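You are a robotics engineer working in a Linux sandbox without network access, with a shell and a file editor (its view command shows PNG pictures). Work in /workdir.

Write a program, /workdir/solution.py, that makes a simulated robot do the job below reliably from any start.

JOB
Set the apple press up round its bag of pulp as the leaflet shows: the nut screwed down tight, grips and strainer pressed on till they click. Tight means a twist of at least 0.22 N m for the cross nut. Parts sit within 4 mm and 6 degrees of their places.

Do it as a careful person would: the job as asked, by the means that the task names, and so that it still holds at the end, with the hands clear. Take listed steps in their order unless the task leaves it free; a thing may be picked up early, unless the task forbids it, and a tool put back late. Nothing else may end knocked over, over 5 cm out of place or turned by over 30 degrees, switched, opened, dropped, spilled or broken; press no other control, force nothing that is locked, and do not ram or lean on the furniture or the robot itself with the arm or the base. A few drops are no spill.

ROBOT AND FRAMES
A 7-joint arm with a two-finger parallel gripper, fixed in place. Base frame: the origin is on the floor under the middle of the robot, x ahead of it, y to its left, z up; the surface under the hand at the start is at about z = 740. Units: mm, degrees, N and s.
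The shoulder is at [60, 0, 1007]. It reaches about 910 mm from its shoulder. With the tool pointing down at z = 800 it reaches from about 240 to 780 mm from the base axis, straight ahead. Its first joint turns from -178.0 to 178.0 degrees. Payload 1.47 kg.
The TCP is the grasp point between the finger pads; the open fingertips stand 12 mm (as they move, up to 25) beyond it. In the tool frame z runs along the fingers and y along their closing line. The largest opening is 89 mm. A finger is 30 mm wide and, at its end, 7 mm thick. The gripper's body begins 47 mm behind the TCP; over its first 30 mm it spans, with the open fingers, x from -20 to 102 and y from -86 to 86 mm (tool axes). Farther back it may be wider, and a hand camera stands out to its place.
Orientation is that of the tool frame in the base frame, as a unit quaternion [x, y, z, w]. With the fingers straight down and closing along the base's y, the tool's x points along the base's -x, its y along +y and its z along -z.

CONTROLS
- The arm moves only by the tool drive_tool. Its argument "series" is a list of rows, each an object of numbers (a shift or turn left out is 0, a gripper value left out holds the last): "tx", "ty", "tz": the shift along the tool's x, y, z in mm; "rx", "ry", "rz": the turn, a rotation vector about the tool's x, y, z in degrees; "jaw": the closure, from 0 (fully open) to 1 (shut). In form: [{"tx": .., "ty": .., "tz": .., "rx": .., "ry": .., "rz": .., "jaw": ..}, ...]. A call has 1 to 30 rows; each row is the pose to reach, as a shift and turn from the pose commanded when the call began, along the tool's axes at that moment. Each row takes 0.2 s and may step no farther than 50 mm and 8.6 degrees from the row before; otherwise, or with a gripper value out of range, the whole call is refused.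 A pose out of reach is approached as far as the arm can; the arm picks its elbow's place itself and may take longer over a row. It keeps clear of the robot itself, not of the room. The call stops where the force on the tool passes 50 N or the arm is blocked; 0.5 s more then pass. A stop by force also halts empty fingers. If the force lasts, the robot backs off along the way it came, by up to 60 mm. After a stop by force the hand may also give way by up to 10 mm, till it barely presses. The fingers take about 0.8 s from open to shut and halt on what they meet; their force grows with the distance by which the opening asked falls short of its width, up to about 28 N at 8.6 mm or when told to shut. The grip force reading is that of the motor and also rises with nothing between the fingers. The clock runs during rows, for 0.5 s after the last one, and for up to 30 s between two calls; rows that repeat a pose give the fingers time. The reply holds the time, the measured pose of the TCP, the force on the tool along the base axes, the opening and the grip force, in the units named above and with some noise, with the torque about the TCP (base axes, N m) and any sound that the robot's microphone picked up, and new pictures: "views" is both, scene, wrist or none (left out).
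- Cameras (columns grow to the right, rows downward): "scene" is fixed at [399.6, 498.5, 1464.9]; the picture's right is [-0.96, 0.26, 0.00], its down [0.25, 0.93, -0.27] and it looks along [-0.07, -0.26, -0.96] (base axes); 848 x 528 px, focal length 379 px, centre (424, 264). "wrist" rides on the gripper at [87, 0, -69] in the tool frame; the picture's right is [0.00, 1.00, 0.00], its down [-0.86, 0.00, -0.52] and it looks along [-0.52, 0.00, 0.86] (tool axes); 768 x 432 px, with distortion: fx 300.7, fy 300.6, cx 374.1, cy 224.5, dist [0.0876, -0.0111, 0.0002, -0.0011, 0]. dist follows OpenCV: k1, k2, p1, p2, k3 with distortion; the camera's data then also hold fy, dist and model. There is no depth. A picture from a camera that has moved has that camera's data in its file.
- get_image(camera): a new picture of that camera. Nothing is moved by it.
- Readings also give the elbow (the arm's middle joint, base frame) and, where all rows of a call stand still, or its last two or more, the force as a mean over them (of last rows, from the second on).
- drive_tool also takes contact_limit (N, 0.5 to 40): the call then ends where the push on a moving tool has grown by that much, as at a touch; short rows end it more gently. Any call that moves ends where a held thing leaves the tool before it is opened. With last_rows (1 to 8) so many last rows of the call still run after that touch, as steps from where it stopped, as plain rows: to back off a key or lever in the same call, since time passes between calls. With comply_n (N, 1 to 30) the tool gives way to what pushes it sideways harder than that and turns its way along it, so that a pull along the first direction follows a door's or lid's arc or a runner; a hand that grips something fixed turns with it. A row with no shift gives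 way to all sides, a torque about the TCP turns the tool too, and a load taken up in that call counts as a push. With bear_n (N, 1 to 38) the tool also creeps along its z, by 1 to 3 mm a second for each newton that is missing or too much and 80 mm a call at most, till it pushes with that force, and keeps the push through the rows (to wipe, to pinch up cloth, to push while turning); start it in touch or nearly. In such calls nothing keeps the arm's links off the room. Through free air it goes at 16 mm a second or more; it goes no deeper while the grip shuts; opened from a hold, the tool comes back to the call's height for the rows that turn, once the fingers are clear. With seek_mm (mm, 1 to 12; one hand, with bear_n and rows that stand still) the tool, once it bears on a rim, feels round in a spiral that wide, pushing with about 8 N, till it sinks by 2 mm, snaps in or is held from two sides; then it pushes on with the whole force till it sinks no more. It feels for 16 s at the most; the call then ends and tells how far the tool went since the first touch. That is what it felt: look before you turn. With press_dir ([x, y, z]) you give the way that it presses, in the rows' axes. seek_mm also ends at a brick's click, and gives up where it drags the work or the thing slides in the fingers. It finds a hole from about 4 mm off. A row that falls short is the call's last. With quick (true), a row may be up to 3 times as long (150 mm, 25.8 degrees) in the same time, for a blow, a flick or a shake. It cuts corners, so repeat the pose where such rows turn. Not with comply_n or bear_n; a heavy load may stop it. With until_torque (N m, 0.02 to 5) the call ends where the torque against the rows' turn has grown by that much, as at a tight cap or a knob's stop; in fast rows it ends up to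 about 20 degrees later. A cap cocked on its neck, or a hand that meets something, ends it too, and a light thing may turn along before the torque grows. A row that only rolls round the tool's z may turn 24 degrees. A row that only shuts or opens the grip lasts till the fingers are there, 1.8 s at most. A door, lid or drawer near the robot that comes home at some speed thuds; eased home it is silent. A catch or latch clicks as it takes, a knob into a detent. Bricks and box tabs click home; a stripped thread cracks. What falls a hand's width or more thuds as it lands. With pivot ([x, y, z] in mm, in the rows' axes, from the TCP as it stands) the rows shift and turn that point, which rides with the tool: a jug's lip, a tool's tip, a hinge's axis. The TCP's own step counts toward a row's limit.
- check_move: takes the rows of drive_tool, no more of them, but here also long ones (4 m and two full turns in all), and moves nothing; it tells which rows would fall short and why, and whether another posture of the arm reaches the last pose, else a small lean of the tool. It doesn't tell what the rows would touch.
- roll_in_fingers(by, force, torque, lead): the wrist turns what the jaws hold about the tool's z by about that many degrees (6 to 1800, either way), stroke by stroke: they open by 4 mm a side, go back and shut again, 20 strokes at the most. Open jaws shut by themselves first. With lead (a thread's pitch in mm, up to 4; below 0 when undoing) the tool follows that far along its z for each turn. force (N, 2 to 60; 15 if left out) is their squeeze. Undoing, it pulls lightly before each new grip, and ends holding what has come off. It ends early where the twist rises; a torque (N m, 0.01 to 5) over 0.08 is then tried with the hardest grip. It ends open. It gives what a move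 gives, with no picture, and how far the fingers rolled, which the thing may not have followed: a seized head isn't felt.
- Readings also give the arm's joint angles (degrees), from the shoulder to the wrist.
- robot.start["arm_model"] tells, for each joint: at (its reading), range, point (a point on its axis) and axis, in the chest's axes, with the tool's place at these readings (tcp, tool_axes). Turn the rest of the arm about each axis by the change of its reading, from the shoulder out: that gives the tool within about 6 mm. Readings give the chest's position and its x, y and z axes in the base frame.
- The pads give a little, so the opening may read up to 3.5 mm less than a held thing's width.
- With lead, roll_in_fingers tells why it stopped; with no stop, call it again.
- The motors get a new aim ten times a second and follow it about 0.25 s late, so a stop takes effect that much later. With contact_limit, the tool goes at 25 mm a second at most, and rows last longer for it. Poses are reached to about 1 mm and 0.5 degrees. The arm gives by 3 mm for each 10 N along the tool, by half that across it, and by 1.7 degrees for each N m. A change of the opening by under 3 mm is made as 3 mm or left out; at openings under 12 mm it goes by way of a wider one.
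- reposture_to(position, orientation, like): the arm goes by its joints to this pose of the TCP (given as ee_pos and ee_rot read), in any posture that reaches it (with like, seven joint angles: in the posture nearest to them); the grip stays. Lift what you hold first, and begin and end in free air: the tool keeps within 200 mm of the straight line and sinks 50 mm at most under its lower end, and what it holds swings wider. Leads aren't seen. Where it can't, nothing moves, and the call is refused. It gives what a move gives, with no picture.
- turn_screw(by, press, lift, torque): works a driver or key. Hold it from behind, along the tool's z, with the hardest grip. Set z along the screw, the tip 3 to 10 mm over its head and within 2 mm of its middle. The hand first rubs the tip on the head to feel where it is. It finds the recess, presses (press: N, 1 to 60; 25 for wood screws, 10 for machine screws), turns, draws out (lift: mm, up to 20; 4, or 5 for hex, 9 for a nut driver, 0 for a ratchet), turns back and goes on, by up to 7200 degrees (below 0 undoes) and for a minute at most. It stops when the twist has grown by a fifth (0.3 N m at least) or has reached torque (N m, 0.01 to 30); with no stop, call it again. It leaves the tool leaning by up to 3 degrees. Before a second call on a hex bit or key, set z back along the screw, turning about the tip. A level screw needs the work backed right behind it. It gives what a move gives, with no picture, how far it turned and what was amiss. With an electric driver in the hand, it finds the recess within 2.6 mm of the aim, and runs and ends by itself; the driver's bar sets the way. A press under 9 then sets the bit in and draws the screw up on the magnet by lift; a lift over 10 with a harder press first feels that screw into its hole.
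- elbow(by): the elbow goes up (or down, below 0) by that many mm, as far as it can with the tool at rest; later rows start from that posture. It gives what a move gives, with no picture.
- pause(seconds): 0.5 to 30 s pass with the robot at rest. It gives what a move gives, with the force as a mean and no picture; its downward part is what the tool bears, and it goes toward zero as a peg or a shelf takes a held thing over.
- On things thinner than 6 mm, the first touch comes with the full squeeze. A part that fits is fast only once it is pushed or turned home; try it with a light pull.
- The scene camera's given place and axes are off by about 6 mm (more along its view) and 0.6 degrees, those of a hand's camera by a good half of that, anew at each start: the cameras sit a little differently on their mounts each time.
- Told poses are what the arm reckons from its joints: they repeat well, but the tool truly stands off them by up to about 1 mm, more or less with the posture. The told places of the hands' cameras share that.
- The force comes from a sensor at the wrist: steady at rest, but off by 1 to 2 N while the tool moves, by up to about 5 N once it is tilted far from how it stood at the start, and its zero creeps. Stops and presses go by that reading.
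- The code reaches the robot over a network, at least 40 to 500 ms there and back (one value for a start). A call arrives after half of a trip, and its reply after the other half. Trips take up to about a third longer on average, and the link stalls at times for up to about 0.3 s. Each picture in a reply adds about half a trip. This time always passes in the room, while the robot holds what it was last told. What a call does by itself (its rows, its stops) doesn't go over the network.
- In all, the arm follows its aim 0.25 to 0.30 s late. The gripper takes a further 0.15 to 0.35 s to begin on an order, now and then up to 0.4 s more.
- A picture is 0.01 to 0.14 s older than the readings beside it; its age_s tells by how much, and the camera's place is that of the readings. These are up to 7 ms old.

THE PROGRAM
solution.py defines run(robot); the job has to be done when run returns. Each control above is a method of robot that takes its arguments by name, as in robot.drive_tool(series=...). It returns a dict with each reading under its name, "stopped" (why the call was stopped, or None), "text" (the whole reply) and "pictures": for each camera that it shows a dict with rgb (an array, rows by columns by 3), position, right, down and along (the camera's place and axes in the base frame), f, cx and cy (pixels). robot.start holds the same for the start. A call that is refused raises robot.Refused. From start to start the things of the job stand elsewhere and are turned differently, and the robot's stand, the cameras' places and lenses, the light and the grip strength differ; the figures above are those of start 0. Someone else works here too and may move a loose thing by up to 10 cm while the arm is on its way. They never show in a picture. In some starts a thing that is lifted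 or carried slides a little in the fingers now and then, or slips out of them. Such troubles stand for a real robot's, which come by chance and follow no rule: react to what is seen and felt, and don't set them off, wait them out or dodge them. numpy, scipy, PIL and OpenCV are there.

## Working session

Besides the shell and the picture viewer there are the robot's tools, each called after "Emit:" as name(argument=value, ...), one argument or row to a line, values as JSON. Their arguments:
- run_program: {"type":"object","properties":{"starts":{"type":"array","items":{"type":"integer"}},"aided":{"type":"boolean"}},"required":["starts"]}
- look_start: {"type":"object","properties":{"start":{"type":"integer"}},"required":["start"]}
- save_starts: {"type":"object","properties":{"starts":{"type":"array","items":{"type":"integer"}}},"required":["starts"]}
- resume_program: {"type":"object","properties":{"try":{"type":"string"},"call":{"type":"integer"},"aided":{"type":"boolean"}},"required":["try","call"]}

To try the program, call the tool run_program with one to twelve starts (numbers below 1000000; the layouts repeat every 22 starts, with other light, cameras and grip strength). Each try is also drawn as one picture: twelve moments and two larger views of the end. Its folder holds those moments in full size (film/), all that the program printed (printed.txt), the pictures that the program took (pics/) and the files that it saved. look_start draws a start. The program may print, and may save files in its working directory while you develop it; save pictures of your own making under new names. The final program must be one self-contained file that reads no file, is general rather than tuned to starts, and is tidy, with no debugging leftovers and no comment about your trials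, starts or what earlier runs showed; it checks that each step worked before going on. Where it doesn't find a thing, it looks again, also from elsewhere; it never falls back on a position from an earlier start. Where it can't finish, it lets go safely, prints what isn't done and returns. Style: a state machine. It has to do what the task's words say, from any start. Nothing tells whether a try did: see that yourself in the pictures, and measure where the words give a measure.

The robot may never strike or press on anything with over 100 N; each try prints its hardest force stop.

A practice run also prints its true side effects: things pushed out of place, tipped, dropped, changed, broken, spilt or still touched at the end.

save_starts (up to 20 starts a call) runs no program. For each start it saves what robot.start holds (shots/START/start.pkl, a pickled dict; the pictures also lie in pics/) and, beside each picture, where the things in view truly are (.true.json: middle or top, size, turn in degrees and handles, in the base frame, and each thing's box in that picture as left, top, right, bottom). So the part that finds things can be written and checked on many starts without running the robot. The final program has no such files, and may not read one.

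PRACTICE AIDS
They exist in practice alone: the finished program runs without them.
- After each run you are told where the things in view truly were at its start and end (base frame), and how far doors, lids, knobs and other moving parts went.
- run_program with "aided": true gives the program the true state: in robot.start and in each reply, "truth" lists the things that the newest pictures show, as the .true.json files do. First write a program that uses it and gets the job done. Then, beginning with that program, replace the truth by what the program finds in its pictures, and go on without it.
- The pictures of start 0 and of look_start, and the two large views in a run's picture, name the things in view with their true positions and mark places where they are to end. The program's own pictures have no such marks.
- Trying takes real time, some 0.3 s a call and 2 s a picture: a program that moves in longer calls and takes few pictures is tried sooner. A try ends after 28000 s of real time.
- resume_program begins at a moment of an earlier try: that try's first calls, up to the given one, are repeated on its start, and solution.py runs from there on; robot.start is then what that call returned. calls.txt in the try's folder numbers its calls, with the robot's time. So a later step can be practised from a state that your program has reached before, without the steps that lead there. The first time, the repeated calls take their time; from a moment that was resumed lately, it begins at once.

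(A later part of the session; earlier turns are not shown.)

```bash
cd /workdir; cat src/d_finding.py
```

```text
# ---------------------------------------------------------------- finding things

ON_BENCH = np.array([8.0, 8.0, 0.5, 0.3, 0.3, 8.0])
NEARLY = np.array([2.0, 2.0, 0.5, 0.3, 0.3, 2.0])
IN_HAND = np.array([2.0, 0.5, 2.0, 1.0, 2.0, 1.2])
SLIGHTLY = np.array([1.5, 1.5, 0.0, 0.0, 0.0, 0.7])
LOOSE = np.array([3.0, 3.0, 2.0, 3.0, 3.0, 4.0])
ANYHOW = np.array([5.0, 5.0, 5.0, 6.0, 6.0, 6.0])
STOCK = {"green half": 1, "red half": 1, "rack": 1, "half plate": 2, "block": 6, "thrust plate": 1, "dish": 1,
         "nut": 1, "pin": 2, "strainer": 1, "grip": 2}
SHINY = ("nut", "strainer", "dish")  # These take on the colours round them.


class TopView:
    """Pictures laid over each other as seen from above, in a window of a frame on the bench."""
    CELL = 3.0

    def __init__(self, pictures, frame, low, high, known=()):
        self.pictures, self.frame, self.layers = pictures, frame, {}
        self.grid = np.dstack(np.meshgrid(*[np.arange(a, b, self.CELL) for a, b in zip(low, high)]))
        self.free = [picture.uncovered(known) for picture in pictures]
        bench, seen = self.views(BENCH, 0.0)
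        self.bare = 2 * (bench * seen).max(0) - seen.max(0)

    def views(self, colour, z):
        """For each picture: where the level z shows this colour, and where it shows at all."""
        points = apply(self.frame, np.dstack([self.grid, np.full(self.grid.shape[:2], z)]))
        places = [picture.project(points) for picture in self.pictures]
        return (np.array([sample(picture.mask([colour]), at) for picture, at in zip(self.pictures, places)]),
                np.array([sample(free, at) for free, at in zip(self.free, places)]))

    def share(self, colour, z):
        """How well the pictures agree on a colour at a level."""
        if (colour, z) not in self.layers:
            shown, seen = self.views(colour, z)
            self.layers[colour, z] = (shown * seen).sum(0) / (seen.sum(0) + 0.2)
        return self.layers[colour, z]

    def largest_patch(self, cells, narrowest):
        """The places of the largest patch of these cells, without its narrow parts."""
        size = int(narrowest / self.CELL)
        cells = cv2.morphologyEx(cells.astype(np.uint8), cv2.MORPH_OPEN, np.ones((size, size), np.uint8))
        count, labels, stats, _ = cv2.connectedComponentsWithStats(cells)
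        return self.grid[labels == (1 + stats[1:, cv2.CC_STAT_AREA].argmax() if count > 1 else -1)]

    def stencils(self, shape, rest):
        """Pairs of a layer and the stencil that a shape in this resting pose would fill in it."""
        count = int(shape.radius / self.CELL) + 6
        side = np.arange(-count, count + 1) * self.CELL
        floor = level(np.dstack(np.meshgrid(side, side)).reshape(-1, 2), 0)
        share, colours = shape.first_hit(apply(inverse(rest), 8000 * UP), apply(inverse(rest), floor))
        heights = np.where(share < 1, 8000 * (1 - share), -1).reshape(len(side), -1)
        colours, covered = colours.reshape(heights.shape), heights > 0
        bands = np.floor((heights.max() - heights) / max(7, heights.max() / 8))
        groups = [covered & (colours == colour) & (bands == band) for colour in shape.palette for band in range(9)]
        groups = [group for group in groups if group.sum() > 0.025 * covered.sum()]
        total = sum(np.sqrt(group.sum()) for group in groups)
        pairs = [(self.share(colours[group][0], round(heights[group].mean())), group / np.sqrt(group.sum()) / total)
                 for group in groups]
        away = cv2.distanceTransform((~covered).astype(np.uint8), cv2.DIST_L2, 3) * self.CELL
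        rim = (away > 3) & (away < 13)
        return pairs + [(self.bare, 0.25 * (rim / rim.sum() - covered / covered.sum()))]

    def guesses(self, shape, rest, count):
        """The likeliest poses of a shape that rests so, best first."""
        pairs = self.stencils(shape, rest)
        size = len(pairs[0][1])
        yaws = np.arange(0, 360, np.clip(np.degrees(6 / shape.radius), 4, 12))
        scores = np.zeros((len(yaws), *self.bare.shape), np.float32)
        for score, yaw in zip(scores, yaws):
            spin = cv2.getRotationMatrix2D((size // 2, size // 2), -yaw, 1)
            for layer, stencil in pairs:
                score += cv2.filter2D(layer, -1, cv2.warpAffine(stencil.astype(np.float32), spin, (size, size)),
                                      borderType=cv2.BORDER_CONSTANT)
        poses, top = [], scores.max()
        while len(poses) < count and scores.max() > max(0.6 * top, 0.4):
            k, row, column = np.unravel_index(scores.argmax(), scores.shape)
            poses.append(self.frame @ shift(*self.grid[row, column]) @ turn(z=yaws[k]) @ rest)
            near = length(self.grid - self.grid[row, column]) < max(16, 0.5 * shape.radius)
            scores[:, near] *= (np.abs(wrap(2 * (yaws - yaws[k]))) > 60)[:, None]
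        return poses


class News:
    """What a picture shows that the known things don't account for."""

    def __init__(self, picture, site):
        self.picture, self.blurred = picture, {}
        known, eye, floor = [*site.things(), *picture.fingers], picture.pose[:3, 3], site.bench_z
        grid = np.dstack(np.meshgrid(*[np.arange(1, size, 3) for size in picture.size]))
        ends = picture.on_level(grid, floor)
        share, colours = first_met(known, eye, ends)
        colours[(share >= 1) & ~site.on_bench(ends, 6).ravel()] = PAPER
        self.heights, self.colours = (cv2.resize(np.float32(values).reshape(grid.shape[:2]), picture.size.tolist(), None, 0, 0, cv2.INTER_NEAREST)
                                      for values in (eye[2] + np.minimum(share, 1) * (floor - eye[2]), colours))
        old = np.uint8(self.colours == PAPER)
        for thing in known:
            seen = Edges(picture, *thing, [other for other in known if other is not thing])
            for pixel, along in zip(seen.pixels + 0.5, seen.normals[:, ::-1] * [3, -3]):
                cv2.line(old, np.int32(pixel - along).tolist(), np.int32(pixel + along).tolist(), 1, 3)
        smooth = cv2.GaussianBlur(picture.rgb, (0, 0), 0.8)
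        doubled = ((cv2.Sobel(smooth, -1, 1, 0) + 1j * cv2.Sobel(smooth, -1, 0, 1)) ** 2).sum(2)
        self.edges = doubled / (np.abs(doubled) + 3800) * (1 - 0.85 * old)

    def layers(self, palette, blur):
        """Per pixel: a vote for a thing of these colours, the new edges by their doubled angle, and the known height."""
        if (*palette, blur) not in self.blurred:
            alike = [*palette, PAPER] + [WHITE, DARK] * (STEEL in palette) + [CLOTH] * (WOOD in palette)
            match, old = self.picture.mask(palette), cv2.dilate(np.float32(np.isin(self.colours, alike)), np.ones((5, 5), np.uint8))
            votes = match * (1 - 0.9 * old) - (1 - match) * (1 - 0.6 * (self.picture.colours != self.colours))
            layers = np.dstack([votes, self.edges.real * np.sqrt(blur), self.edges.imag * np.sqrt(blur)])
            self.blurred[(*palette, blur)] = np.float32(np.dstack([cv2.GaussianBlur(layers, (0, 0), blur), self.heights]))
        return self.blurred[(*palette, blur)]

    def at(self, points, palette, blur):
        """For a two-dimensional array of points: their pixels, and the votes and edges there unless they are hidden."""
        pixels = self.picture.project(points)
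        values = sample(self.layers(palette, blur), pixels)
        values *= values[..., 3:] < points[..., 2:] + 6
        return pixels, values[..., 0], values[..., 1] + 1j * values[..., 2]


class Hunt:
    """Seeks a part that may lie any way and on anything: it tries many poses, and improves the best step by step."""
    # Per round: the share of the first poses that is kept, the size of a step, and the blur of the pictures.
    ROUNDS = ((0.1, 9, 3), (0.05, 7, 3), (0.03, 5, 3), (0.02, 4, 2), (0.015, 3, 2), (0.01, 2, 1.5), (0.007, 1.5, 1.5), (0.005, 1, 1.5))

    def __init__(self, kind, news, bench):
        self.kind, self.shape, self.news, self.bench, self.random = kind, SHAPES[kind], news, bench, np.random.default_rng(0)
        odds = 1 + 2.0 * self.shape.sharp
        self.index = self.random.choice(len(odds), 110, False, odds / odds.sum())
        self.coloured = np.isin(self.shape.colours[self.index], [*self.shape.palette, -1])
        self.spread = np.linalg.inv(np.cov(self.shape.points[self.index].T))
        self.spread /= np.trace(self.spread) / 3

    def merits(self, poses, blur=1.5):
        """For each pose, how well the shape fills new patches of its colours and lies along new edges."""
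        shape, index, total = self.shape, self.index, 0
        turns, sharp = poses[:, :3, :3].transpose(0, 2, 1), shape.sharp[index]
        points = (shape.points[index] - unit(shape.normals[index].sum(1))) @ turns + poses[:, None, :3, 3]
        for news in self.news:
            pixels, votes, edges = news.at(points, shape.palette, blur)
            along = unit(news.picture.project(points + shape.tangents[index] @ turns) - pixels) @ [1, 1j]
            eyes = unit(np.einsum("nij,nj->ni", turns, news.picture.pose[:3, 3] - points.mean(1)))
            facing = np.einsum("mkj,nj->knm", shape.normals[index], eyes)
            shown = np.where(sharp, facing.max(0) > 0, (facing.max(0) > -0.4) & (facing.min(0) < 0.4))
            area = np.sqrt(np.einsum("ni,ij,nj->n", eyes, self.spread, eyes))
            total += area * (votes[:, self.coloured].mean(1) - 1.5 * ((edges * along.conj() ** 2).real * shown).sum(1) / (shown.sum(1) + 5))
        return total / len(self.news)

    def scattered(self, low, high, count=10000):
        """Poses, turned any way, that touch the likely spots in a box of the bench's frame."""
        shape, random = self.shape, self.random
        spots = apply(self.bench, random.uniform(low, high, (800, 500, 3)))
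        votes = sum(news.at(spots, shape.palette, 1.5)[1] for news in self.news).ravel()
        spots = spots.reshape(-1, 3)[np.argsort(-votes - random.gumbel(0, 0.3, len(votes)))[:1500]]
        poses = np.tile(np.eye(4), (count, 1, 1))
        poses[:, :3, :3] = Rotation.from_quat(random.normal(size=(count, 4))).as_matrix()
        anchors = random.choice(shape.points[self.index[self.coloured]], count)
        poses[:, :3, 3] = random.choice(spots, count) - np.einsum("nij,nj->ni", poses[:, :3, :3], anchors)
        return poses

    def shaken(self, poses, size, copies, on_bench):
        """Copies of each pose, all but the first moved at random by about this much; none reaches into the bench."""
        steps = self.random.normal(size=(len(poses) * copies, 6)) * np.repeat([size, 100 * size / self.shape.radius], 3)
        steps *= self.random.uniform(0.2, 1, (len(steps), 1))
        steps[::copies] = 0
        poses = np.repeat(poses, copies, 0) @ about(self.shape.balance, nudges(steps))
        heights = (poses[:, 2, :3] @ self.shape.corners.T).min(1) + poses[:, 2, 3] - self.bench[2, 3]
        poses[:, 2, 3] -= heights if on_bench else np.minimum(heights, 0)
        return poses

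    def improved(self, poses, count, on_bench):
        """The best poses that come of these, unlike each other."""
        total, chosen, poses = len(poses), [], self.shaken(poses, 0, 1, on_bench)
        merits = self.merits(poses, 3)
        for share, size, blur in self.ROUNDS:
            young = self.shaken(poses[np.argsort(-merits)[:int(share * total)]], size, 10, on_bench)
            merits = self.merits(young, blur).reshape(-1, 10)
            poses, merits = young[10 * np.arange(len(merits)) + merits.argmax(1)], merits.max(1)
        for pose in poses[np.argsort(-merits)]:
            if all(length(apply(pose - other, self.shape.corners)).max() > 8 for other in chosen):
                chosen.append(pose)
        return chosen[:count]

    def look_alikes(self, pose, on_bench):
        """The best poses near this one, and near this one turned over in each way."""
        flips = [about(self.shape.balance, turn(*angles)) for angles in [(0, 0, 0), (90, 0, 0), *180 * np.eye(3)]]
        return [found for flip in flips for found in self.improved(self.shaken([pose @ flip], 12, 1500, on_bench), 3, on_bench)]


def nearest(pictures, point, count=4):
    """The pictures that show a point best."""
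    def cost(picture):
        pixel = picture.project(point)
        return length(picture.pose[:3, 3] - point) + 0.4 * length(pixel - picture.centre) + 1e3 * ~picture.holds(pixel)
    return sorted(pictures, key=cost)[:count]


def overlap(thing, other):
    """Whether two things reach well into each other."""
    if thing.kind in RACK_SEATS and getattr(other, "kind", None) == "rack":
        return False
    for (shape, pose), (body, place) in ((thing, other), (other, thing)):
        cores = [0.5 * (corners + corners.mean(0)) for corners, _ in shape.solids]
        if (body.distance(apply(inverse(place) @ pose, np.vstack(cores))) < -2.5).mean() > 0.06:
            return True
    return False


def in_view(thing, picture, others):
    """Whether a picture has most of a thing in it, unhidden."""
    corners = apply(thing.pose, 0.8 * thing.shape.corners + 0.2 * thing.shape.middle)
    unhidden = first_met([*picture.fingers, *others], picture.pose[:3, 3], corners)[0] >= 1
    return (unhidden & picture.holds(picture.project(corners), 10)).mean() > 0.6


def rate(thing, pictures, others):
    """How well the pictures' colours and edges bear a thing out, from 0 to 1."""
    edges = support(*thing, pictures, others)
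    return max(np.sqrt(likeness(*thing, pictures, others) * edges), 0.9 * edges if thing.kind in SHINY else edges - 0.2)


def in_fingers(shape, guess, pads, picture, rounds, others):
    """The pose of a held part, fitted from a guess.  A pin sways on its short head, and its shaft shows faintly."""
    pose = fit([(shape, guess)], [picture], IN_HAND, pads, rounds, others) @ guess
    if shape is SHAPES["pin"]:
        angles = box(np.arange(-8, 8.1, 0.4), np.arange(-6, 6.1, 0.5), (0,))
        axes = np.array([np.cross(pads[:3, 1], pose[:3, 2]), pads[:3, 1], pose[:3, 2]])
        sways = [about(pose[:3, 3] + 98 * pose[:3, 2], turn(*angle @ axes)) for angle in angles]
        pose = best_of(shape, pose, sways, (angles ** 2).sum(1) / 2500, picture, others)
        pose = fit([(shape, pose)], [picture], (1, 0.5, 1, 1, 1.5, 0.3), pads, FINE[1:], others) @ pose
    return pose


def best_fit(kind, guess, pictures, others, spread=ON_BENCH):
    """A rating and a thing: the guess, or the guess turned end for end if that explains more, fitted to the pictures."""
    centre = centre_of(SHAPES[kind], guess)
    pictures, rated = nearest(pictures, centre), []
    flips = (0, 180) if kind in ("grip", "strainer", "nut") and abs(guess[2, 2]) < 0.7 else (0,)
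    for flip, first in itertools.product(flips, (COARSE, WIDE) if kind in (*SHINY, "grip") else (COARSE,)):
        pose = about(centre, turn(z=flip)) @ guess
        thing = Thing(kind, refine(SHAPES[kind], pose, pictures, spread, first + FINE, others))
        rated.append((rate(thing, pictures, others), thing))
    return max(rated, key=lambda pair: pair[0] ** 2 * edge_marks(*pair[1], pictures, others).sum())


class Site:
    """What is known of the bench: the press, what stands round it, and where the parts are."""
    LIKELY = 0.42

    def __init__(self, press, pictures, shoulder):
        self.press, self.spindle, self.loose, self.fitted = press, Thing("spindle", press.pose), [], []
        self.fixtures = [(FEET, press.pose)]
        view = TopView(pictures, press.pose, (-700, -850), (700, 850), self.assembly)
        bench = view.largest_patch(view.bare > 0.5, 15)
        if len(bench) < 5000:
            raise Trouble("the bench isn't in view")
        self.low, self.high = np.percentile(bench, [0.2, 99.8], axis=0)
        inside = ((view.grid > self.low) & (view.grid < self.high)).all(-1)
        hidden = view.largest_patch(inside & (view.bare < -0.5), 130)
        if len(hidden):
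            foot = hidden[ConvexHull(hidden).vertices]
            leaflet = np.r_[level(foot, 0), level(foot + [140, 0], 270)]
            self.fixtures.append((Shape([(leaflet, PAPER)], step=12), press.pose))
        (front, right), (back, left) = self.low, self.high
        walls = [box((back, back + 300), (-900, 900), (0, 900)), box((-900, 900), (left, left + 300), (0, 900)),
                 box((front, back), (right - 400, right - 130), (0, 300))]
        self.bounds = [(Shape([(wall, WHITE)], step=100), press.pose) for wall in walls]
        self.bounds.append((Shape([(lathe((75, -400), (75, 60)), WHITE)], step=20), shift(*shoulder)))

    @property
    def bench_z(self):
        return self.press.pose[2, 3]

    @property
    def assembly(self):
        return [self.press, self.spindle, *self.fitted]

    @property
    def top(self):
        """The height of the highest part, or of the bag."""
        return max(self.bench_z + BAG_Z, *(thing.heights.max() for thing in [self.press, *self.fitted, *self.loose]))

    def things(self, *but):
        return [thing for thing in [*self.assembly, *self.loose, *self.fixtures] if not any(thing is b for b in but)]

    def on_bench(self, points, margin):
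        """Whether points are over the bench, that far from its edges."""
        spots = apply(inverse(self.press.pose), points)[..., :2]
        return np.minimum(spots - self.low, self.high - spots).min(-1) > margin

    def on_press(self, part):
        """Whether a part lies on the press or in the dish's guide rather than free on the bench."""
        x, y, z = apply(inverse(self.press.pose), part.centre)
        return np.hypot(x, y) < 160 and z > 60 or part.kind == "dish" and np.hypot(x - DISH_X, y) < 15

    def settled(self, part):
        """The pose in which a part that was let go over the bench comes to rest; its own if it is on something else."""
        if self.on_press(part) or any(thing.kind == "rack" and gap(part, thing) < 1 for thing in self.loose):
            return part.pose
        rest = resting(part.shape, -part.pose[2, :3])
        spin = part.pose[:3, :3] @ rest[:3, :3].T
        return shift(*part.centre[:2], self.bench_z) @ turn(z=bearing(spin[:2, 0] + [spin[1, 1], -spin[0, 1]])) @ rest

    def refresh(self, things, picture, drift):
        """Measures anew those of these things that a picture shows well: a part may shift as the next goes on."""
        for thing in things:
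            others, before = [(shape, drift @ pose) for shape, pose in self.things(thing)], drift @ thing.pose
            guess, least = drift @ self.press.pose @ thing.seat, max(0.4, support(thing.shape, before, [picture], others) - 0.02)
            if thing.kind == "nut":
                angles = np.arange(-30, 30.1, 0.5)
                guess = best_of(thing.shape, before, [about(before[:3, 3], turn(z=a)) for a in angles], np.abs(angles) / 600, picture, others)
            rating, pose = best_refined(thing.shape, [before, guess], [picture], SLIGHTLY, WIDE[1:] + FINE, others)
            if len(Edges(picture, thing.shape, pose, others).points) > 30 and rating > least:
                thing.pose = inverse(drift) @ pose
            for grip in [part for part in self.fitted if part.kind == "grip" and thing.kind == "nut"]:
                grip.pose = thing.pose @ grip.seat

    def find_again(self, part, picture):
        """Measures a part on the bench anew, where it was or, if it has been moved, near by.  Gives its rating."""
        others = self.things(part)
        rated = [best_fit(part.kind, part.pose, [picture], others)]
        rest = resting(part.shape, -part.pose[2, :3])
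        if rated[0][0] < 0.65 and part.kind not in RACK_SEATS:
            middle = apply(inverse(self.press.pose), part.centre)[:2]
            view = TopView([picture], self.press.pose, middle - 200, middle + 200, others)
            for guess in view.guesses(part.shape, rest, 2):
                rating, thing = best_fit(part.kind, guess, [picture], others)
                rated.append((rating - 0.1 - any(overlap(thing, other) for other in others), thing))
        rating, seen = max(rated, key=lambda pair: pair[0])
        part.pose = seen.pose
        return rating

    def missing(self, kind):
        return STOCK[kind] - sum(thing.kind == kind for thing in self.loose + self.fitted)

    def review(self, pictures, around, least):
        """The loose things near a point that the pictures should show and don't bear out."""
        gone = []
        for thing in self.loose:
            others = self.things(thing)
            clear = [picture for picture in pictures if length(thing.centre - around) < 220 and in_view(thing, picture, others)]
            if clear and thing.kind != "rack" and best_fit(thing.kind, thing.pose, clear, others, NEARLY)[0] < least:
                gone.append(thing)
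        return gone

    def lying(self, kind, rests, pictures, low, high):
        """Ratings and things for the missing ones of a kind: in the rack, or in these resting poses in a window of the bench."""
        known = self.things()
        view = TopView(pictures, self.press.pose, low, high, known)
        guesses = [pose for rest in rests for pose in view.guesses(SHAPES[kind], rest, 2 * self.missing(kind) + 2)]
        guesses += [rack.pose @ shift(x, 0, RACK_SEATS[kind]) for rack in self.loose for x in RACK_HOLES
                    if rack.kind == "rack" and kind in RACK_SEATS]
        return [best_fit(kind, pose, pictures, known) for pose in guesses]

    def take_stock(self, pictures):
        """Finds the missing things that lie on the bench in their usual ways."""
        for kind in filter(self.missing, STOCK):
            rated = self.lying(kind, RESTS[kind][:USUAL_SIDES.get(kind, 1)], pictures, self.low, self.high)
            for rating, thing in sorted(rated, key=lambda pair: -pair[0]):
                if rating > self.LIKELY and self.missing(kind) and not any(overlap(thing, other) for other in self.things()):
                    self.loose.append(thing)

    def hunt(self, kind, pictures, around=None, guesses=()):
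        """Ratings and things for a missing part, however it lies, around a point or anywhere; the likeliest first."""
        low, high, known = self.low - 20, self.high + 20, self.things()
        if around is not None:
            middle = np.clip(apply(inverse(self.press.pose), around)[:2], low, high)
            low, high = np.maximum(low, middle - 260), np.minimum(high, middle + 260)
        hunt, found = Hunt(kind, [News(picture, self) for picture in pictures], self.press.pose), []

        def add(rated, bonus=0.0):
            for rating, thing in rated:
                if kind == "block" and thing.pose[2, 2] < 0:
                    thing.pose = thing.pose @ about(thing.shape.middle, turn(x=180))
                lowest = thing.heights.min() - self.bench_z
                if lowest > -5 and (lowest < 5 or any(gap(thing, other) < 6 for other in known)) and not any(overlap(thing, other) for other in known):
                    marks, merit = edge_marks(*thing, pictures, known).sum(), hunt.merits(thing.pose[None])[0]
                    found.append(((rating + bonus) ** 2 * marks * max(merit + 0.2, 0.01), rating, thing))
                    thing.note = np.array([found[-1][0], rating, marks, merit, lowest, bonus])
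            found.sort(key=lambda entry: -entry[0])

        def fitted(poses):
            return [best_fit(kind, pose, pictures, known, ANYHOW) for pose in poses]
        add(self.lying(kind, RESTS[kind], pictures, low, high), 0.02)
        add(fitted([*guesses, *hunt.improved(hunt.scattered([*low, 0], [*high, hunt.shape.radius]), 10, True)]))
        if (low < 60).all() and (high > -60).all():
            add(fitted(hunt.improved(hunt.scattered([-170, -130, TRAY_Z], [130, 130, 320]), 10, False)))
        if found and around is not None:
            add(fitted(hunt.look_alikes(found[0][2].pose, found[0][2].heights.min() < self.bench_z + 3)))
            add([best_fit(kind, self.settled(found[0][2]), pictures, known)], 0.02)
        return [entry[1:] for entry in found]
```

```bash
cd /workdir; cat src/a_geometry.py src/b_parts.py
```

```text
"""Sets the apple press up round its bag of pulp, in the leaflet's order.

Lengths are in mm and angles in degrees; a pose is a 4 x 4 matrix in the base frame.
"""
import itertools

import cv2
import numpy as np
from scipy.spatial import ConvexHull
from scipy.spatial.transform import Rotation

BENCH_Z = 740.0
BENCH, WOOD, RED, GREEN, YELLOW, BLUE, DARK, WHITE, CLOTH, STEEL, PAPER = range(11)


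class Trouble(Exception):
    """A step didn't go as it should."""


# ---------------------------------------------------------------- poses

def shift(x=0.0, y=0.0, z=0.0):
    T = np.eye(4)
    T[:3, 3] = x, y, z
    return T


def turn(x=0.0, y=0.0, z=0.0):
    """The pose of a rotation vector."""
    T = np.eye(4)
    T[:3, :3] = cv2.Rodrigues(np.radians([x, y, z]))[0]
    return T


def nudge(v):
    return shift(*v[:3]) @ turn(*v[3:6])


def nudges(vectors):
    """nudge() for many vectors at once."""
    poses = np.tile(np.eye(4), (len(vectors), 1, 1))
    poses[:, :3, :3], poses[:, :3, 3] = Rotation.from_rotvec(vectors[:, 3:], degrees=True).as_matrix(), vectors[:, :3]
    return poses


def about(point, motion):
    """The motion, made about this point."""
    return shift(*point) @ motion @ shift(*-np.asarray(point))


def inverse(T):
    out = np.eye(4)
    out[:3, :3] = T[:3, :3].T
    out[:3, 3] = -T[:3, :3].T @ T[:3, 3]
    return out


def apply(T, points):
    return np.asarray(points, float) @ T[:3, :3].T + T[:3, 3]


def as_vector(T):
    """The shift and rotation vector that nudge() turns into T."""
    return np.r_[T[:3, 3], Rotation.from_matrix(T[:3, :3]).as_rotvec(degrees=True)]


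def length(v):
    return np.linalg.norm(v, axis=-1)


def unit(v):
    return v / np.maximum(length(v), 1e-9)[..., None]


def wrap(angle):
    return (angle + 180.0) % 360.0 - 180.0


def bearing(v):
    return np.degrees(np.arctan2(v[1], v[0]))


def angle_between(a, b):
    return np.degrees(np.arccos(np.clip(unit(a) @ unit(b), -1, 1)))


def blend(A, B, share):
    """The pose that share of the way from A to B."""
    return A @ nudge(as_vector(inverse(A) @ B) * share)


def nearest_on(way, point):
    """The pose on a way through poses that comes nearest to a point."""
    poses = []
    for A, B in zip(way, way[1:]):
        span = (B - A)[:3, 3]
        poses.append(blend(A, B, np.clip((point - A[:3, 3]) @ span / (span @ span + 1e-9), 0, 1)))
    return min(poses, key=lambda pose: length(pose[:3, 3] - point))


# ---------------------------------------------------------------- shapes

def arc(radius, first=0.0, last=360.0, centre=(0.0, 0.0)):
    count = int(np.ceil(abs(last - first) / np.clip(55 / np.sqrt(radius), 5, 20)))
    a = np.radians(np.linspace(first, last, count + 1))
    return np.c_[np.cos(a), np.sin(a)] * radius + centre


def level(outline, z):
    return np.c_[outline, np.full(len(outline), float(z))]


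def prism(outline, low, high):
    return np.r_[level(outline, low), level(outline, high)]


def box(xs, ys, zs):
    return np.array(list(itertools.product(xs, ys, zs)), float)


def lathe(*rings, centre=(0.0, 0.0)):
    """A convex turned body from (radius, height) pairs."""
    angles = np.radians(np.arange(0.5, 24, 1 if rings[0][0] < 20 else 0.5) * 15)
    circle = np.c_[np.cos(angles), np.sin(angles)]
    return np.vstack([level(circle * radius + centre, z) for radius, z in rings])


def sector(inner, outer, first, last, low, high):
    return prism(np.r_[arc(outer, first, last), arc(inner, first, last)[[0, -1]]], low, high)


def centroid(hull):
    inside = hull.points.mean(0)
    cones = hull.points[hull.simplices] - inside
    return inside + np.average(cones.sum(1) / 4, 0, np.abs(np.linalg.det(cones)))


class Shape:
    """A rigid thing made of convex solids, each (corners, colour), and of marks on its faces,
    each (line, normal).  It knows its edges, what it hides and how far points are from it."""

    def __init__(self, solids, marks=(), step=3.0):
        hulls = [ConvexHull(corners) for corners, _ in solids]
        faces = [np.unique(hull.equations.round(5) + 0.0, axis=0) for hull in hulls]
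        self.solids = [(hull.points[hull.vertices], colour) for hull, (_, colour) in zip(hulls, solids)]
        self.planes = np.vstack(faces).astype(np.float32)
        self.firsts = np.cumsum([0] + [len(f) for f in faces[:-1]])
        self.palette = sorted({colour for _, colour in solids} - {STEEL}) or [STEEL]
        self.corners = np.vstack([corners for corners, _ in self.solids])
        self.low, self.high = self.corners.min(0), self.corners.max(0)
        self.middle = (self.low + self.high) / 2
        self.radius = length(self.corners - self.middle).max()
        self.hull = ConvexHull(self.corners).equations
        self.balance = np.average([centroid(hull) for hull in hulls], 0, [hull.volume for hull in hulls])
        edges = [edge for hull, (_, colour) in zip(hulls, solids) for edge in self._edges(hull, colour)]
        edges += [(a, b, normal, normal, -1, True) for line, normal in marks for a, b in zip(line, line[1:])]
        self._sample(edges, step)

    @staticmethod
    def _edges(hull, colour):
        for i, (triangle, neighbours) in enumerate(zip(hull.simplices, hull.neighbors)):
            for k, j in enumerate(neighbours):
                one, other = hull.equations[i, :3], hull.equations[j, :3]
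                if i < j and one @ other < 0.99995:
                    a, b = hull.points[np.delete(triangle, k)]
                    yield a, b, one, other, colour, one @ other < 0.6

    def _sample(self, edges, step):
        rows = []
        for a, b, one, other, colour, sharp in edges:
            count = max(1, int(round(length(b - a) / step)))
            for share in (np.arange(count) + 0.5) / count:
                rows.append(np.r_[a + (b - a) * share, unit(b - a), one, other, colour, sharp])
        rows = np.array(rows)
        point, one, other = rows[:, 0:3], rows[:, 6:9], rows[:, 9:12]
        cosine = (one * other).sum(1, keepdims=True)
        bare = np.ones(len(rows), bool)
        for normal, away in ((one, other), (other, one)):
            bare &= self.distance(point + 0.2 * normal - 0.3 * unit(away - cosine * normal)) > 0
        rows = rows[bare]
        self.points, self.tangents = rows[:, 0:3], rows[:, 3:6]
        self.normals = rows[:, 6:12].reshape(-1, 2, 3)
        self.colours, self.sharp = rows[:, 12].astype(int), rows[:, 13] > 0

    def distance(self, points):
        """A lower bound of each point's distance; below 0 inside."""
        height = points.astype(np.float32) @ self.planes[:, :3].T + self.planes[:, 3]
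        return np.maximum.reduceat(height, self.firsts, axis=1).min(1)

    def first_hit(self, eye, points):
        """For the rays from the eye through the points: the share of the way at which each
        meets the shape (infinite if it doesn't), and the colour that it meets."""
        height = self.planes[:, :3] @ eye.astype(np.float32) + self.planes[:, 3]
        slope = (points - eye).astype(np.float32) @ self.planes[:, :3].T
        slope[slope == 0] = 1e-9
        share = -height / slope
        enter = np.maximum.reduceat(np.where(slope < 0, share, 0), self.firsts, axis=1)
        leave = np.minimum.reduceat(np.where(slope > 0, share, np.inf), self.firsts, axis=1)
        enter[enter >= leave] = np.inf
        return enter.min(1), np.array([colour for _, colour in self.solids])[enter.argmin(1)]


# ---------------------------------------------------------------- the press and its parts
# A part's origin lies in its underside as assembled.  The press's origin is on the bench
# under the spindle, with the spout toward -x.

UP = np.array([0.0, 0.0, 1.0])
TRAY_Z, BAG_Z, SPINDLE_Z = 70.0, 150.0, 282.0
CRIB, PIN_Y, PEG_X, HUB_RADIUS, OUTLET_X, DISH_X = 38.0, 100.0, 58.0, 15.0, -138.7, -164.0


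def ring(radius, z, centre=(0.0, 0.0), normal=UP):
    return level(arc(radius, centre=centre), z), normal


def press_shape():
    tray, rim = (TRAY_Z - 6, TRAY_Z), (TRAY_Z - 6, TRAY_Z + 12)
    solids = [(prism(arc(116.7), *tray), WHITE),
              (prism(arc(68), TRAY_Z, BAG_Z - 2), CLOTH),
              (box((-162, -110), (-25, 25), tray), WHITE),
              (box((-162, -159), (-25, 25), rim), WHITE),
              (box((-112.7, -108.7), (-33.7, 33.7), (0, 6)), DARK)]
    solids += [(sector(114, 117, a, a + 10.6, *rim), WHITE) for a in np.arange(32) * 10.5 - 168]
    marks = [ring(6.8, TRAY_Z, (OUTLET_X, 0))]
    for side, colour in ((1, GREEN), (-1, RED)):
        solids += [(box((-162, -113), (22 * side, 25 * side), rim), WHITE),
                   (box((-200, -110), (29.7 * side, 33.7 * side), (0, 6)), DARK),
                   (prism(arc(8.5, centre=(0, PIN_Y * side)), TRAY_Z, TRAY_Z + 20), WHITE)]
        marks.append(ring(5.2, TRAY_Z + 20, (0, PIN_Y * side)))
        solids += [(sector(89.4, 100.2, a, a + 10, TRAY_Z - 1, TRAY_Z + 0.4) * [side, side, 1], colour)
                   for a in range(-60, 60, 10)]
    return Shape(solids, marks, step=5)


def feet_shape():
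    return Shape([(apply(turn(z=a), corners), DARK) for a in (45, 135, 225, 315)
                  for corners in (box((112, 152), (-13, 13), (0, 10)), box((90, 128), (-8, 8), (5, 64)))], step=8)


def basket_shape(colour, lug_top):
    solids = [(sector(76.7, 84, 16.3 * k - 6.6, 16.3 * k + 6.6, 0, 105), WOOD) for k in range(-5, 6)]
    solids.append((box((71, 80), (-5.8, 5.8), (82, 105)), WOOD))
    solids += [(sector(84, 86, a, a + 11, low, low + 21), colour)
               for a in range(-88, 88, 11) for low in (15.5, 65.5)]
    marks = []
    for side in (1, -1):
        web = np.array([[4, 85.5], [22, 82.5], [6.8, 104.2], [4, 100]]) * [1, side]
        solids += [(lathe((8, lug_top - 10), (8, lug_top), centre=(0, PIN_Y * side)), colour),
                   (prism(web, lug_top - 10, lug_top), colour)]
        marks.append(ring(5.0, lug_top, (0, PIN_Y * side)))
    return Shape(solids, marks, step=4)


def notched_bar(reach, low, high, underneath):
    """The solids and marks of a bar along x with two bevelled notches on top, and maybe underneath."""
    bevel, depth, half = 1.2, 4.0, (-11, 11)
    inner, outer, foot = CRIB - 11.5, CRIB + 11.5, low + bevel * underneath
    solids = [box((-reach, reach), half, (low + depth * underneath, high - depth))]
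    solids += [np.r_[box((a, b), half, (foot, high - bevel)), box((a + bevel, b - bevel), half, (low, high))]
               for a, b in ((-reach, -outer), (-inner, inner), (outer, reach))]
    marks = []
    for side, (x, out) in itertools.product((1, -1), ((reach, 1), (outer, -1), (inner, 1))):
        base = (x + 0.05 * out, (foot if x == reach else high - depth) + 0.05, (out, 0, 0.5 * (x < reach)))
        for at, z, normal in ((x - bevel * out, high, UP), (x, high - bevel, (out, 0, 0.4)), base):
            marks.append((box((side * at,), half, (z,)), unit(np.multiply(normal, (side, 1, 1)))))
    return [(corners, WOOD) for corners in solids], marks


def half_plate_shape():
    batten, (solids, marks) = shift(CRIB) @ turn(z=90), notched_bar(55, 13.55, 36, False)
    solids = [(apply(batten, corners), WOOD) for corners, _ in solids] + [(box((7.3, 69.1), (-9, 9), (0, 13.6)), WOOD)]
    solids += [(prism(np.r_[arc(74.4, 6.0, 89.3), [[0.9, 7.8]]] * [1, side], 0, 13.6), WOOD) for side in (1, -1)]
    return Shape(solids, [(apply(batten, line), batten[:3, :3] @ normal) for line, normal in marks])


def nut_shape():
    bar = np.r_[box((-68.6, 68.6), (-7.6, 7.6), (9.5, 17.8)), box((-68.6, 68.6), (-6.2, 6.2), (8.1, 19.2))]
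    solids, marks = [(lathe((HUB_RADIUS, 0), (HUB_RADIUS, 24)), DARK), (bar, DARK)], [ring(6.6, 24), ring(6.6, 0, normal=-UP)]
    for centre in ((-PEG_X, 0), (PEG_X, 0)):
        solids.append((lathe((4.9, 18), (4.9, 37.8), (3.7, 39.8), centre=centre), STEEL))
        marks.append(ring(3.7, 39.9, centre))
    return Shape(solids, marks, step=2)


def dish_shape():
    angles = np.radians([90 * corner + a for corner in range(4) for a in (0.1, 30, 60, 89.9)])
    outward = np.c_[np.cos(angles), np.sin(angles)]
    profile = ((7.5, 0), (9.5, 2), (9.5, 42.9), (8.4, 44), (7.9, 44), (6.7, 42.8), (6.7, 3))
    ribs = np.stack([level(np.sign(outward) * [40.5, 18.5] + radius * outward, z) for radius, z in profile], 1)
    walls = [np.r_[one, other] for one, other in zip(ribs, np.roll(ribs, 1, 0))]
    return Shape([(corners, BLUE) for corners in (prism(ribs[:, 0, :2], 0, 3), *walls)])


FEET = feet_shape()
RACK_HOLES, RACK_SEATS = (-55.0, 0.0, 55.0), {"pin": 4.0, "strainer": 31.0}
SHAPES = {
    "green half": basket_shape(GREEN, 76.0),
    "red half": basket_shape(RED, 86.8),
    "pin": Shape([(lathe((3.1, 0), (3.1, 80)), STEEL), (lathe((7.9, 79), (7.9, 97)), YELLOW),
                  (lathe((9.4, 96), (9.4, 100.5), (8, 102)), YELLOW)], step=2),
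    "half plate": half_plate_shape(),
    "block": Shape(*notched_bar(60, 0, 24, True)),
    "thrust plate": Shape([(lathe((52, 0), (52, 7.8)), RED), (lathe((16.8, 7), (16.8, 26)), RED)],
                          [ring(7, 26), ring(7, 0, normal=-UP)]),
    "nut": nut_shape(),
    "grip": Shape([(lathe((12, 0), (12, 36), (10.5, 41), (6, 44)), YELLOW)], [ring(5.2, 0, normal=-UP)], step=2),
    "dish": dish_shape(),
    "strainer": Shape([(lathe((6.6, 0), (6.6, 13)), STEEL), (lathe((13.8, 12), (13.8, 36.5), (8, 41)), STEEL)], step=2),
    "rack": Shape([(box((-80, 80), (-18, 18), (0, 43)), WOOD)]),
    "press": press_shape(),
    "spindle": Shape([(lathe((5.8, BAG_Z - 3), (5.8, SPINDLE_Z - 2), (4, SPINDLE_Z)), STEEL)], step=2),
}


def grounded(shape, down):
    """The pose in which a shape touches a level at z = 0 with this direction of it down."""
    pose = np.eye(4)
    pose[:3, :3] = Rotation.align_vectors([-UP], [down])[0].as_matrix()
    return shift(*-apply(pose, shape.middle)[:2], -apply(pose, shape.corners)[:, 2].min()) @ pose


def resting(shape, down):
    """The pose into which a shape rolls on a level at z = 0, if it is let go with this direction down."""
    down, hull = unit(np.array(down, float)), shape.hull
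    for _ in range(250):
        lever = shape.corners[(shape.corners @ down).argmax()] - shape.balance
        down = unit(down - 0.01 * unit(lever - (lever @ down) * down))
    return grounded(shape, hull[(hull[:, :3] @ down).argmax(), :3])


# The sides on which a part may lie, the likely ones first.
HALVES = ("green half", "red half")
BASKET_SIDES = [-UP, (1, 0, 0), (-1, 0, -0.1), (-1, 0, 0.5), UP]
SIDES = {"green half": BASKET_SIDES, "red half": BASKET_SIDES, "half plate": [-UP, (1, 0, 1), (-1, 0, 1), UP, (-1, 0, 0.1)],
         "block": [-UP, (1, 0, 0), (0, 1, 0)], "thrust plate": [-UP, UP], "nut": [-UP, (0, 1, 0), UP],
         "grip": [-UP, (1, 0, 0), UP], "dish": [-UP, (1, 0, 0), (0, 1, 0), UP], "pin": [(1, 0, 0)], "strainer": [(1, 0, 0), UP]}
USUAL_SIDES = {"nut": 2, "grip": 2, "pin": 0, "strainer": 0}
RESTS = {kind: [resting(SHAPES[kind], side) for side in sides] for kind, sides in SIDES.items()}
RESTS.update({kind: [np.eye(4)] for kind in ("rack", "press")})


class Thing:
    """A thing of the job and where it is; it unpacks as (shape, pose).  Once it is part of
    the assembly, its seat is where it is meant to be in the press's frame."""

    def __init__(self, kind, pose):
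        self.kind, self.shape, self.pose, self.seat = kind, SHAPES[kind], pose, np.eye(4)

    def __iter__(self):
        return iter((self.shape, self.pose))

    @property
    def centre(self):
        return apply(self.pose, self.shape.middle)

    @property
    def heights(self):
        return apply(self.pose, self.shape.corners)[:, 2]


# ---------------------------------------------------------------- the hand

MAX_OPENING = 89.0


def fingertip(opening):
    """How far the fingertips stand beyond the TCP."""
    return float(np.interp(opening, [0, 18, 27, 40, 54, 71, 89], [23.9, 24.8, 24.8, 23.9, 21.9, 18.1, 12]))


HAND = Shape([(np.r_[box((-20, 30), (-48, 48), (-47,)), box((-25, 31), (-52, 52), (-75, -100)),
                     box((-38, 38), (-50, 50), (-135, -160))], WHITE),
              (box((-39, 39), (-54, 39), (-160, -205)), WHITE),
              (box((-59, -24), (-26, 26), (-82, -124)), DARK),
              (apply(shift(93, 0, -79) @ turn(y=-31), box((-15, 15), (-15, 15), (-14, 8))), DARK),
              (np.r_[box((36, 44), (-7, 7), (-120, -132)), box((80, 92), (-7, 7), (-82, -92))], DARK)], step=8)
# An open finger's outline as the hand camera sees it: lines with y counted from the pad, and the way out across each.
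FINGER_OUTLINE = [((-14.2, 0, -22), (-14.2, 0, 5), (-1.5, 0, 0)), ((-9, 0, 11), (9, 0, 11), (0, -1, 0)),
                  ((14, 3.3, 12.3), (14, 6.3, 12.3), (0.9, 0, 0.5)), ((15, 7.8, 9), (15, 7.8, -3), (0, 1, 0)),
                  ((14, 9.55, -8), (14, 9.6, -24), (0, 1, 0))]
FINGER_SHAPES = {}


def finger_shape(opening):
    opening = int(round(opening))
    if opening not in FINGER_SHAPES:
        gap, tip, solids = opening / 2, fingertip(opening), []
        for side in (1, -1):
            def span(near, far):
                return side * (gap + near), side * (gap + far)
            solids += [(box((-15, 15), span(0, 7), (tip, tip - 38)), DARK),
                       (np.r_[box((-9, 9), span(6, 11), (tip - 6, tip - 30)),
                              box((-12, 12), span(6, 19), (tip - 36, tip - 50))], DARK),
                       (np.r_[box((-15, 15), span(2, 24), (tip - 42, tip - 50)),
                              box((-15, 15), span(-8, 47 - 0.05 * opening), (tip - 68, tip - 84))], DARK)]
        FINGER_SHAPES[opening] = Shape(solids, step=4)
    return FINGER_SHAPES[opening]
```

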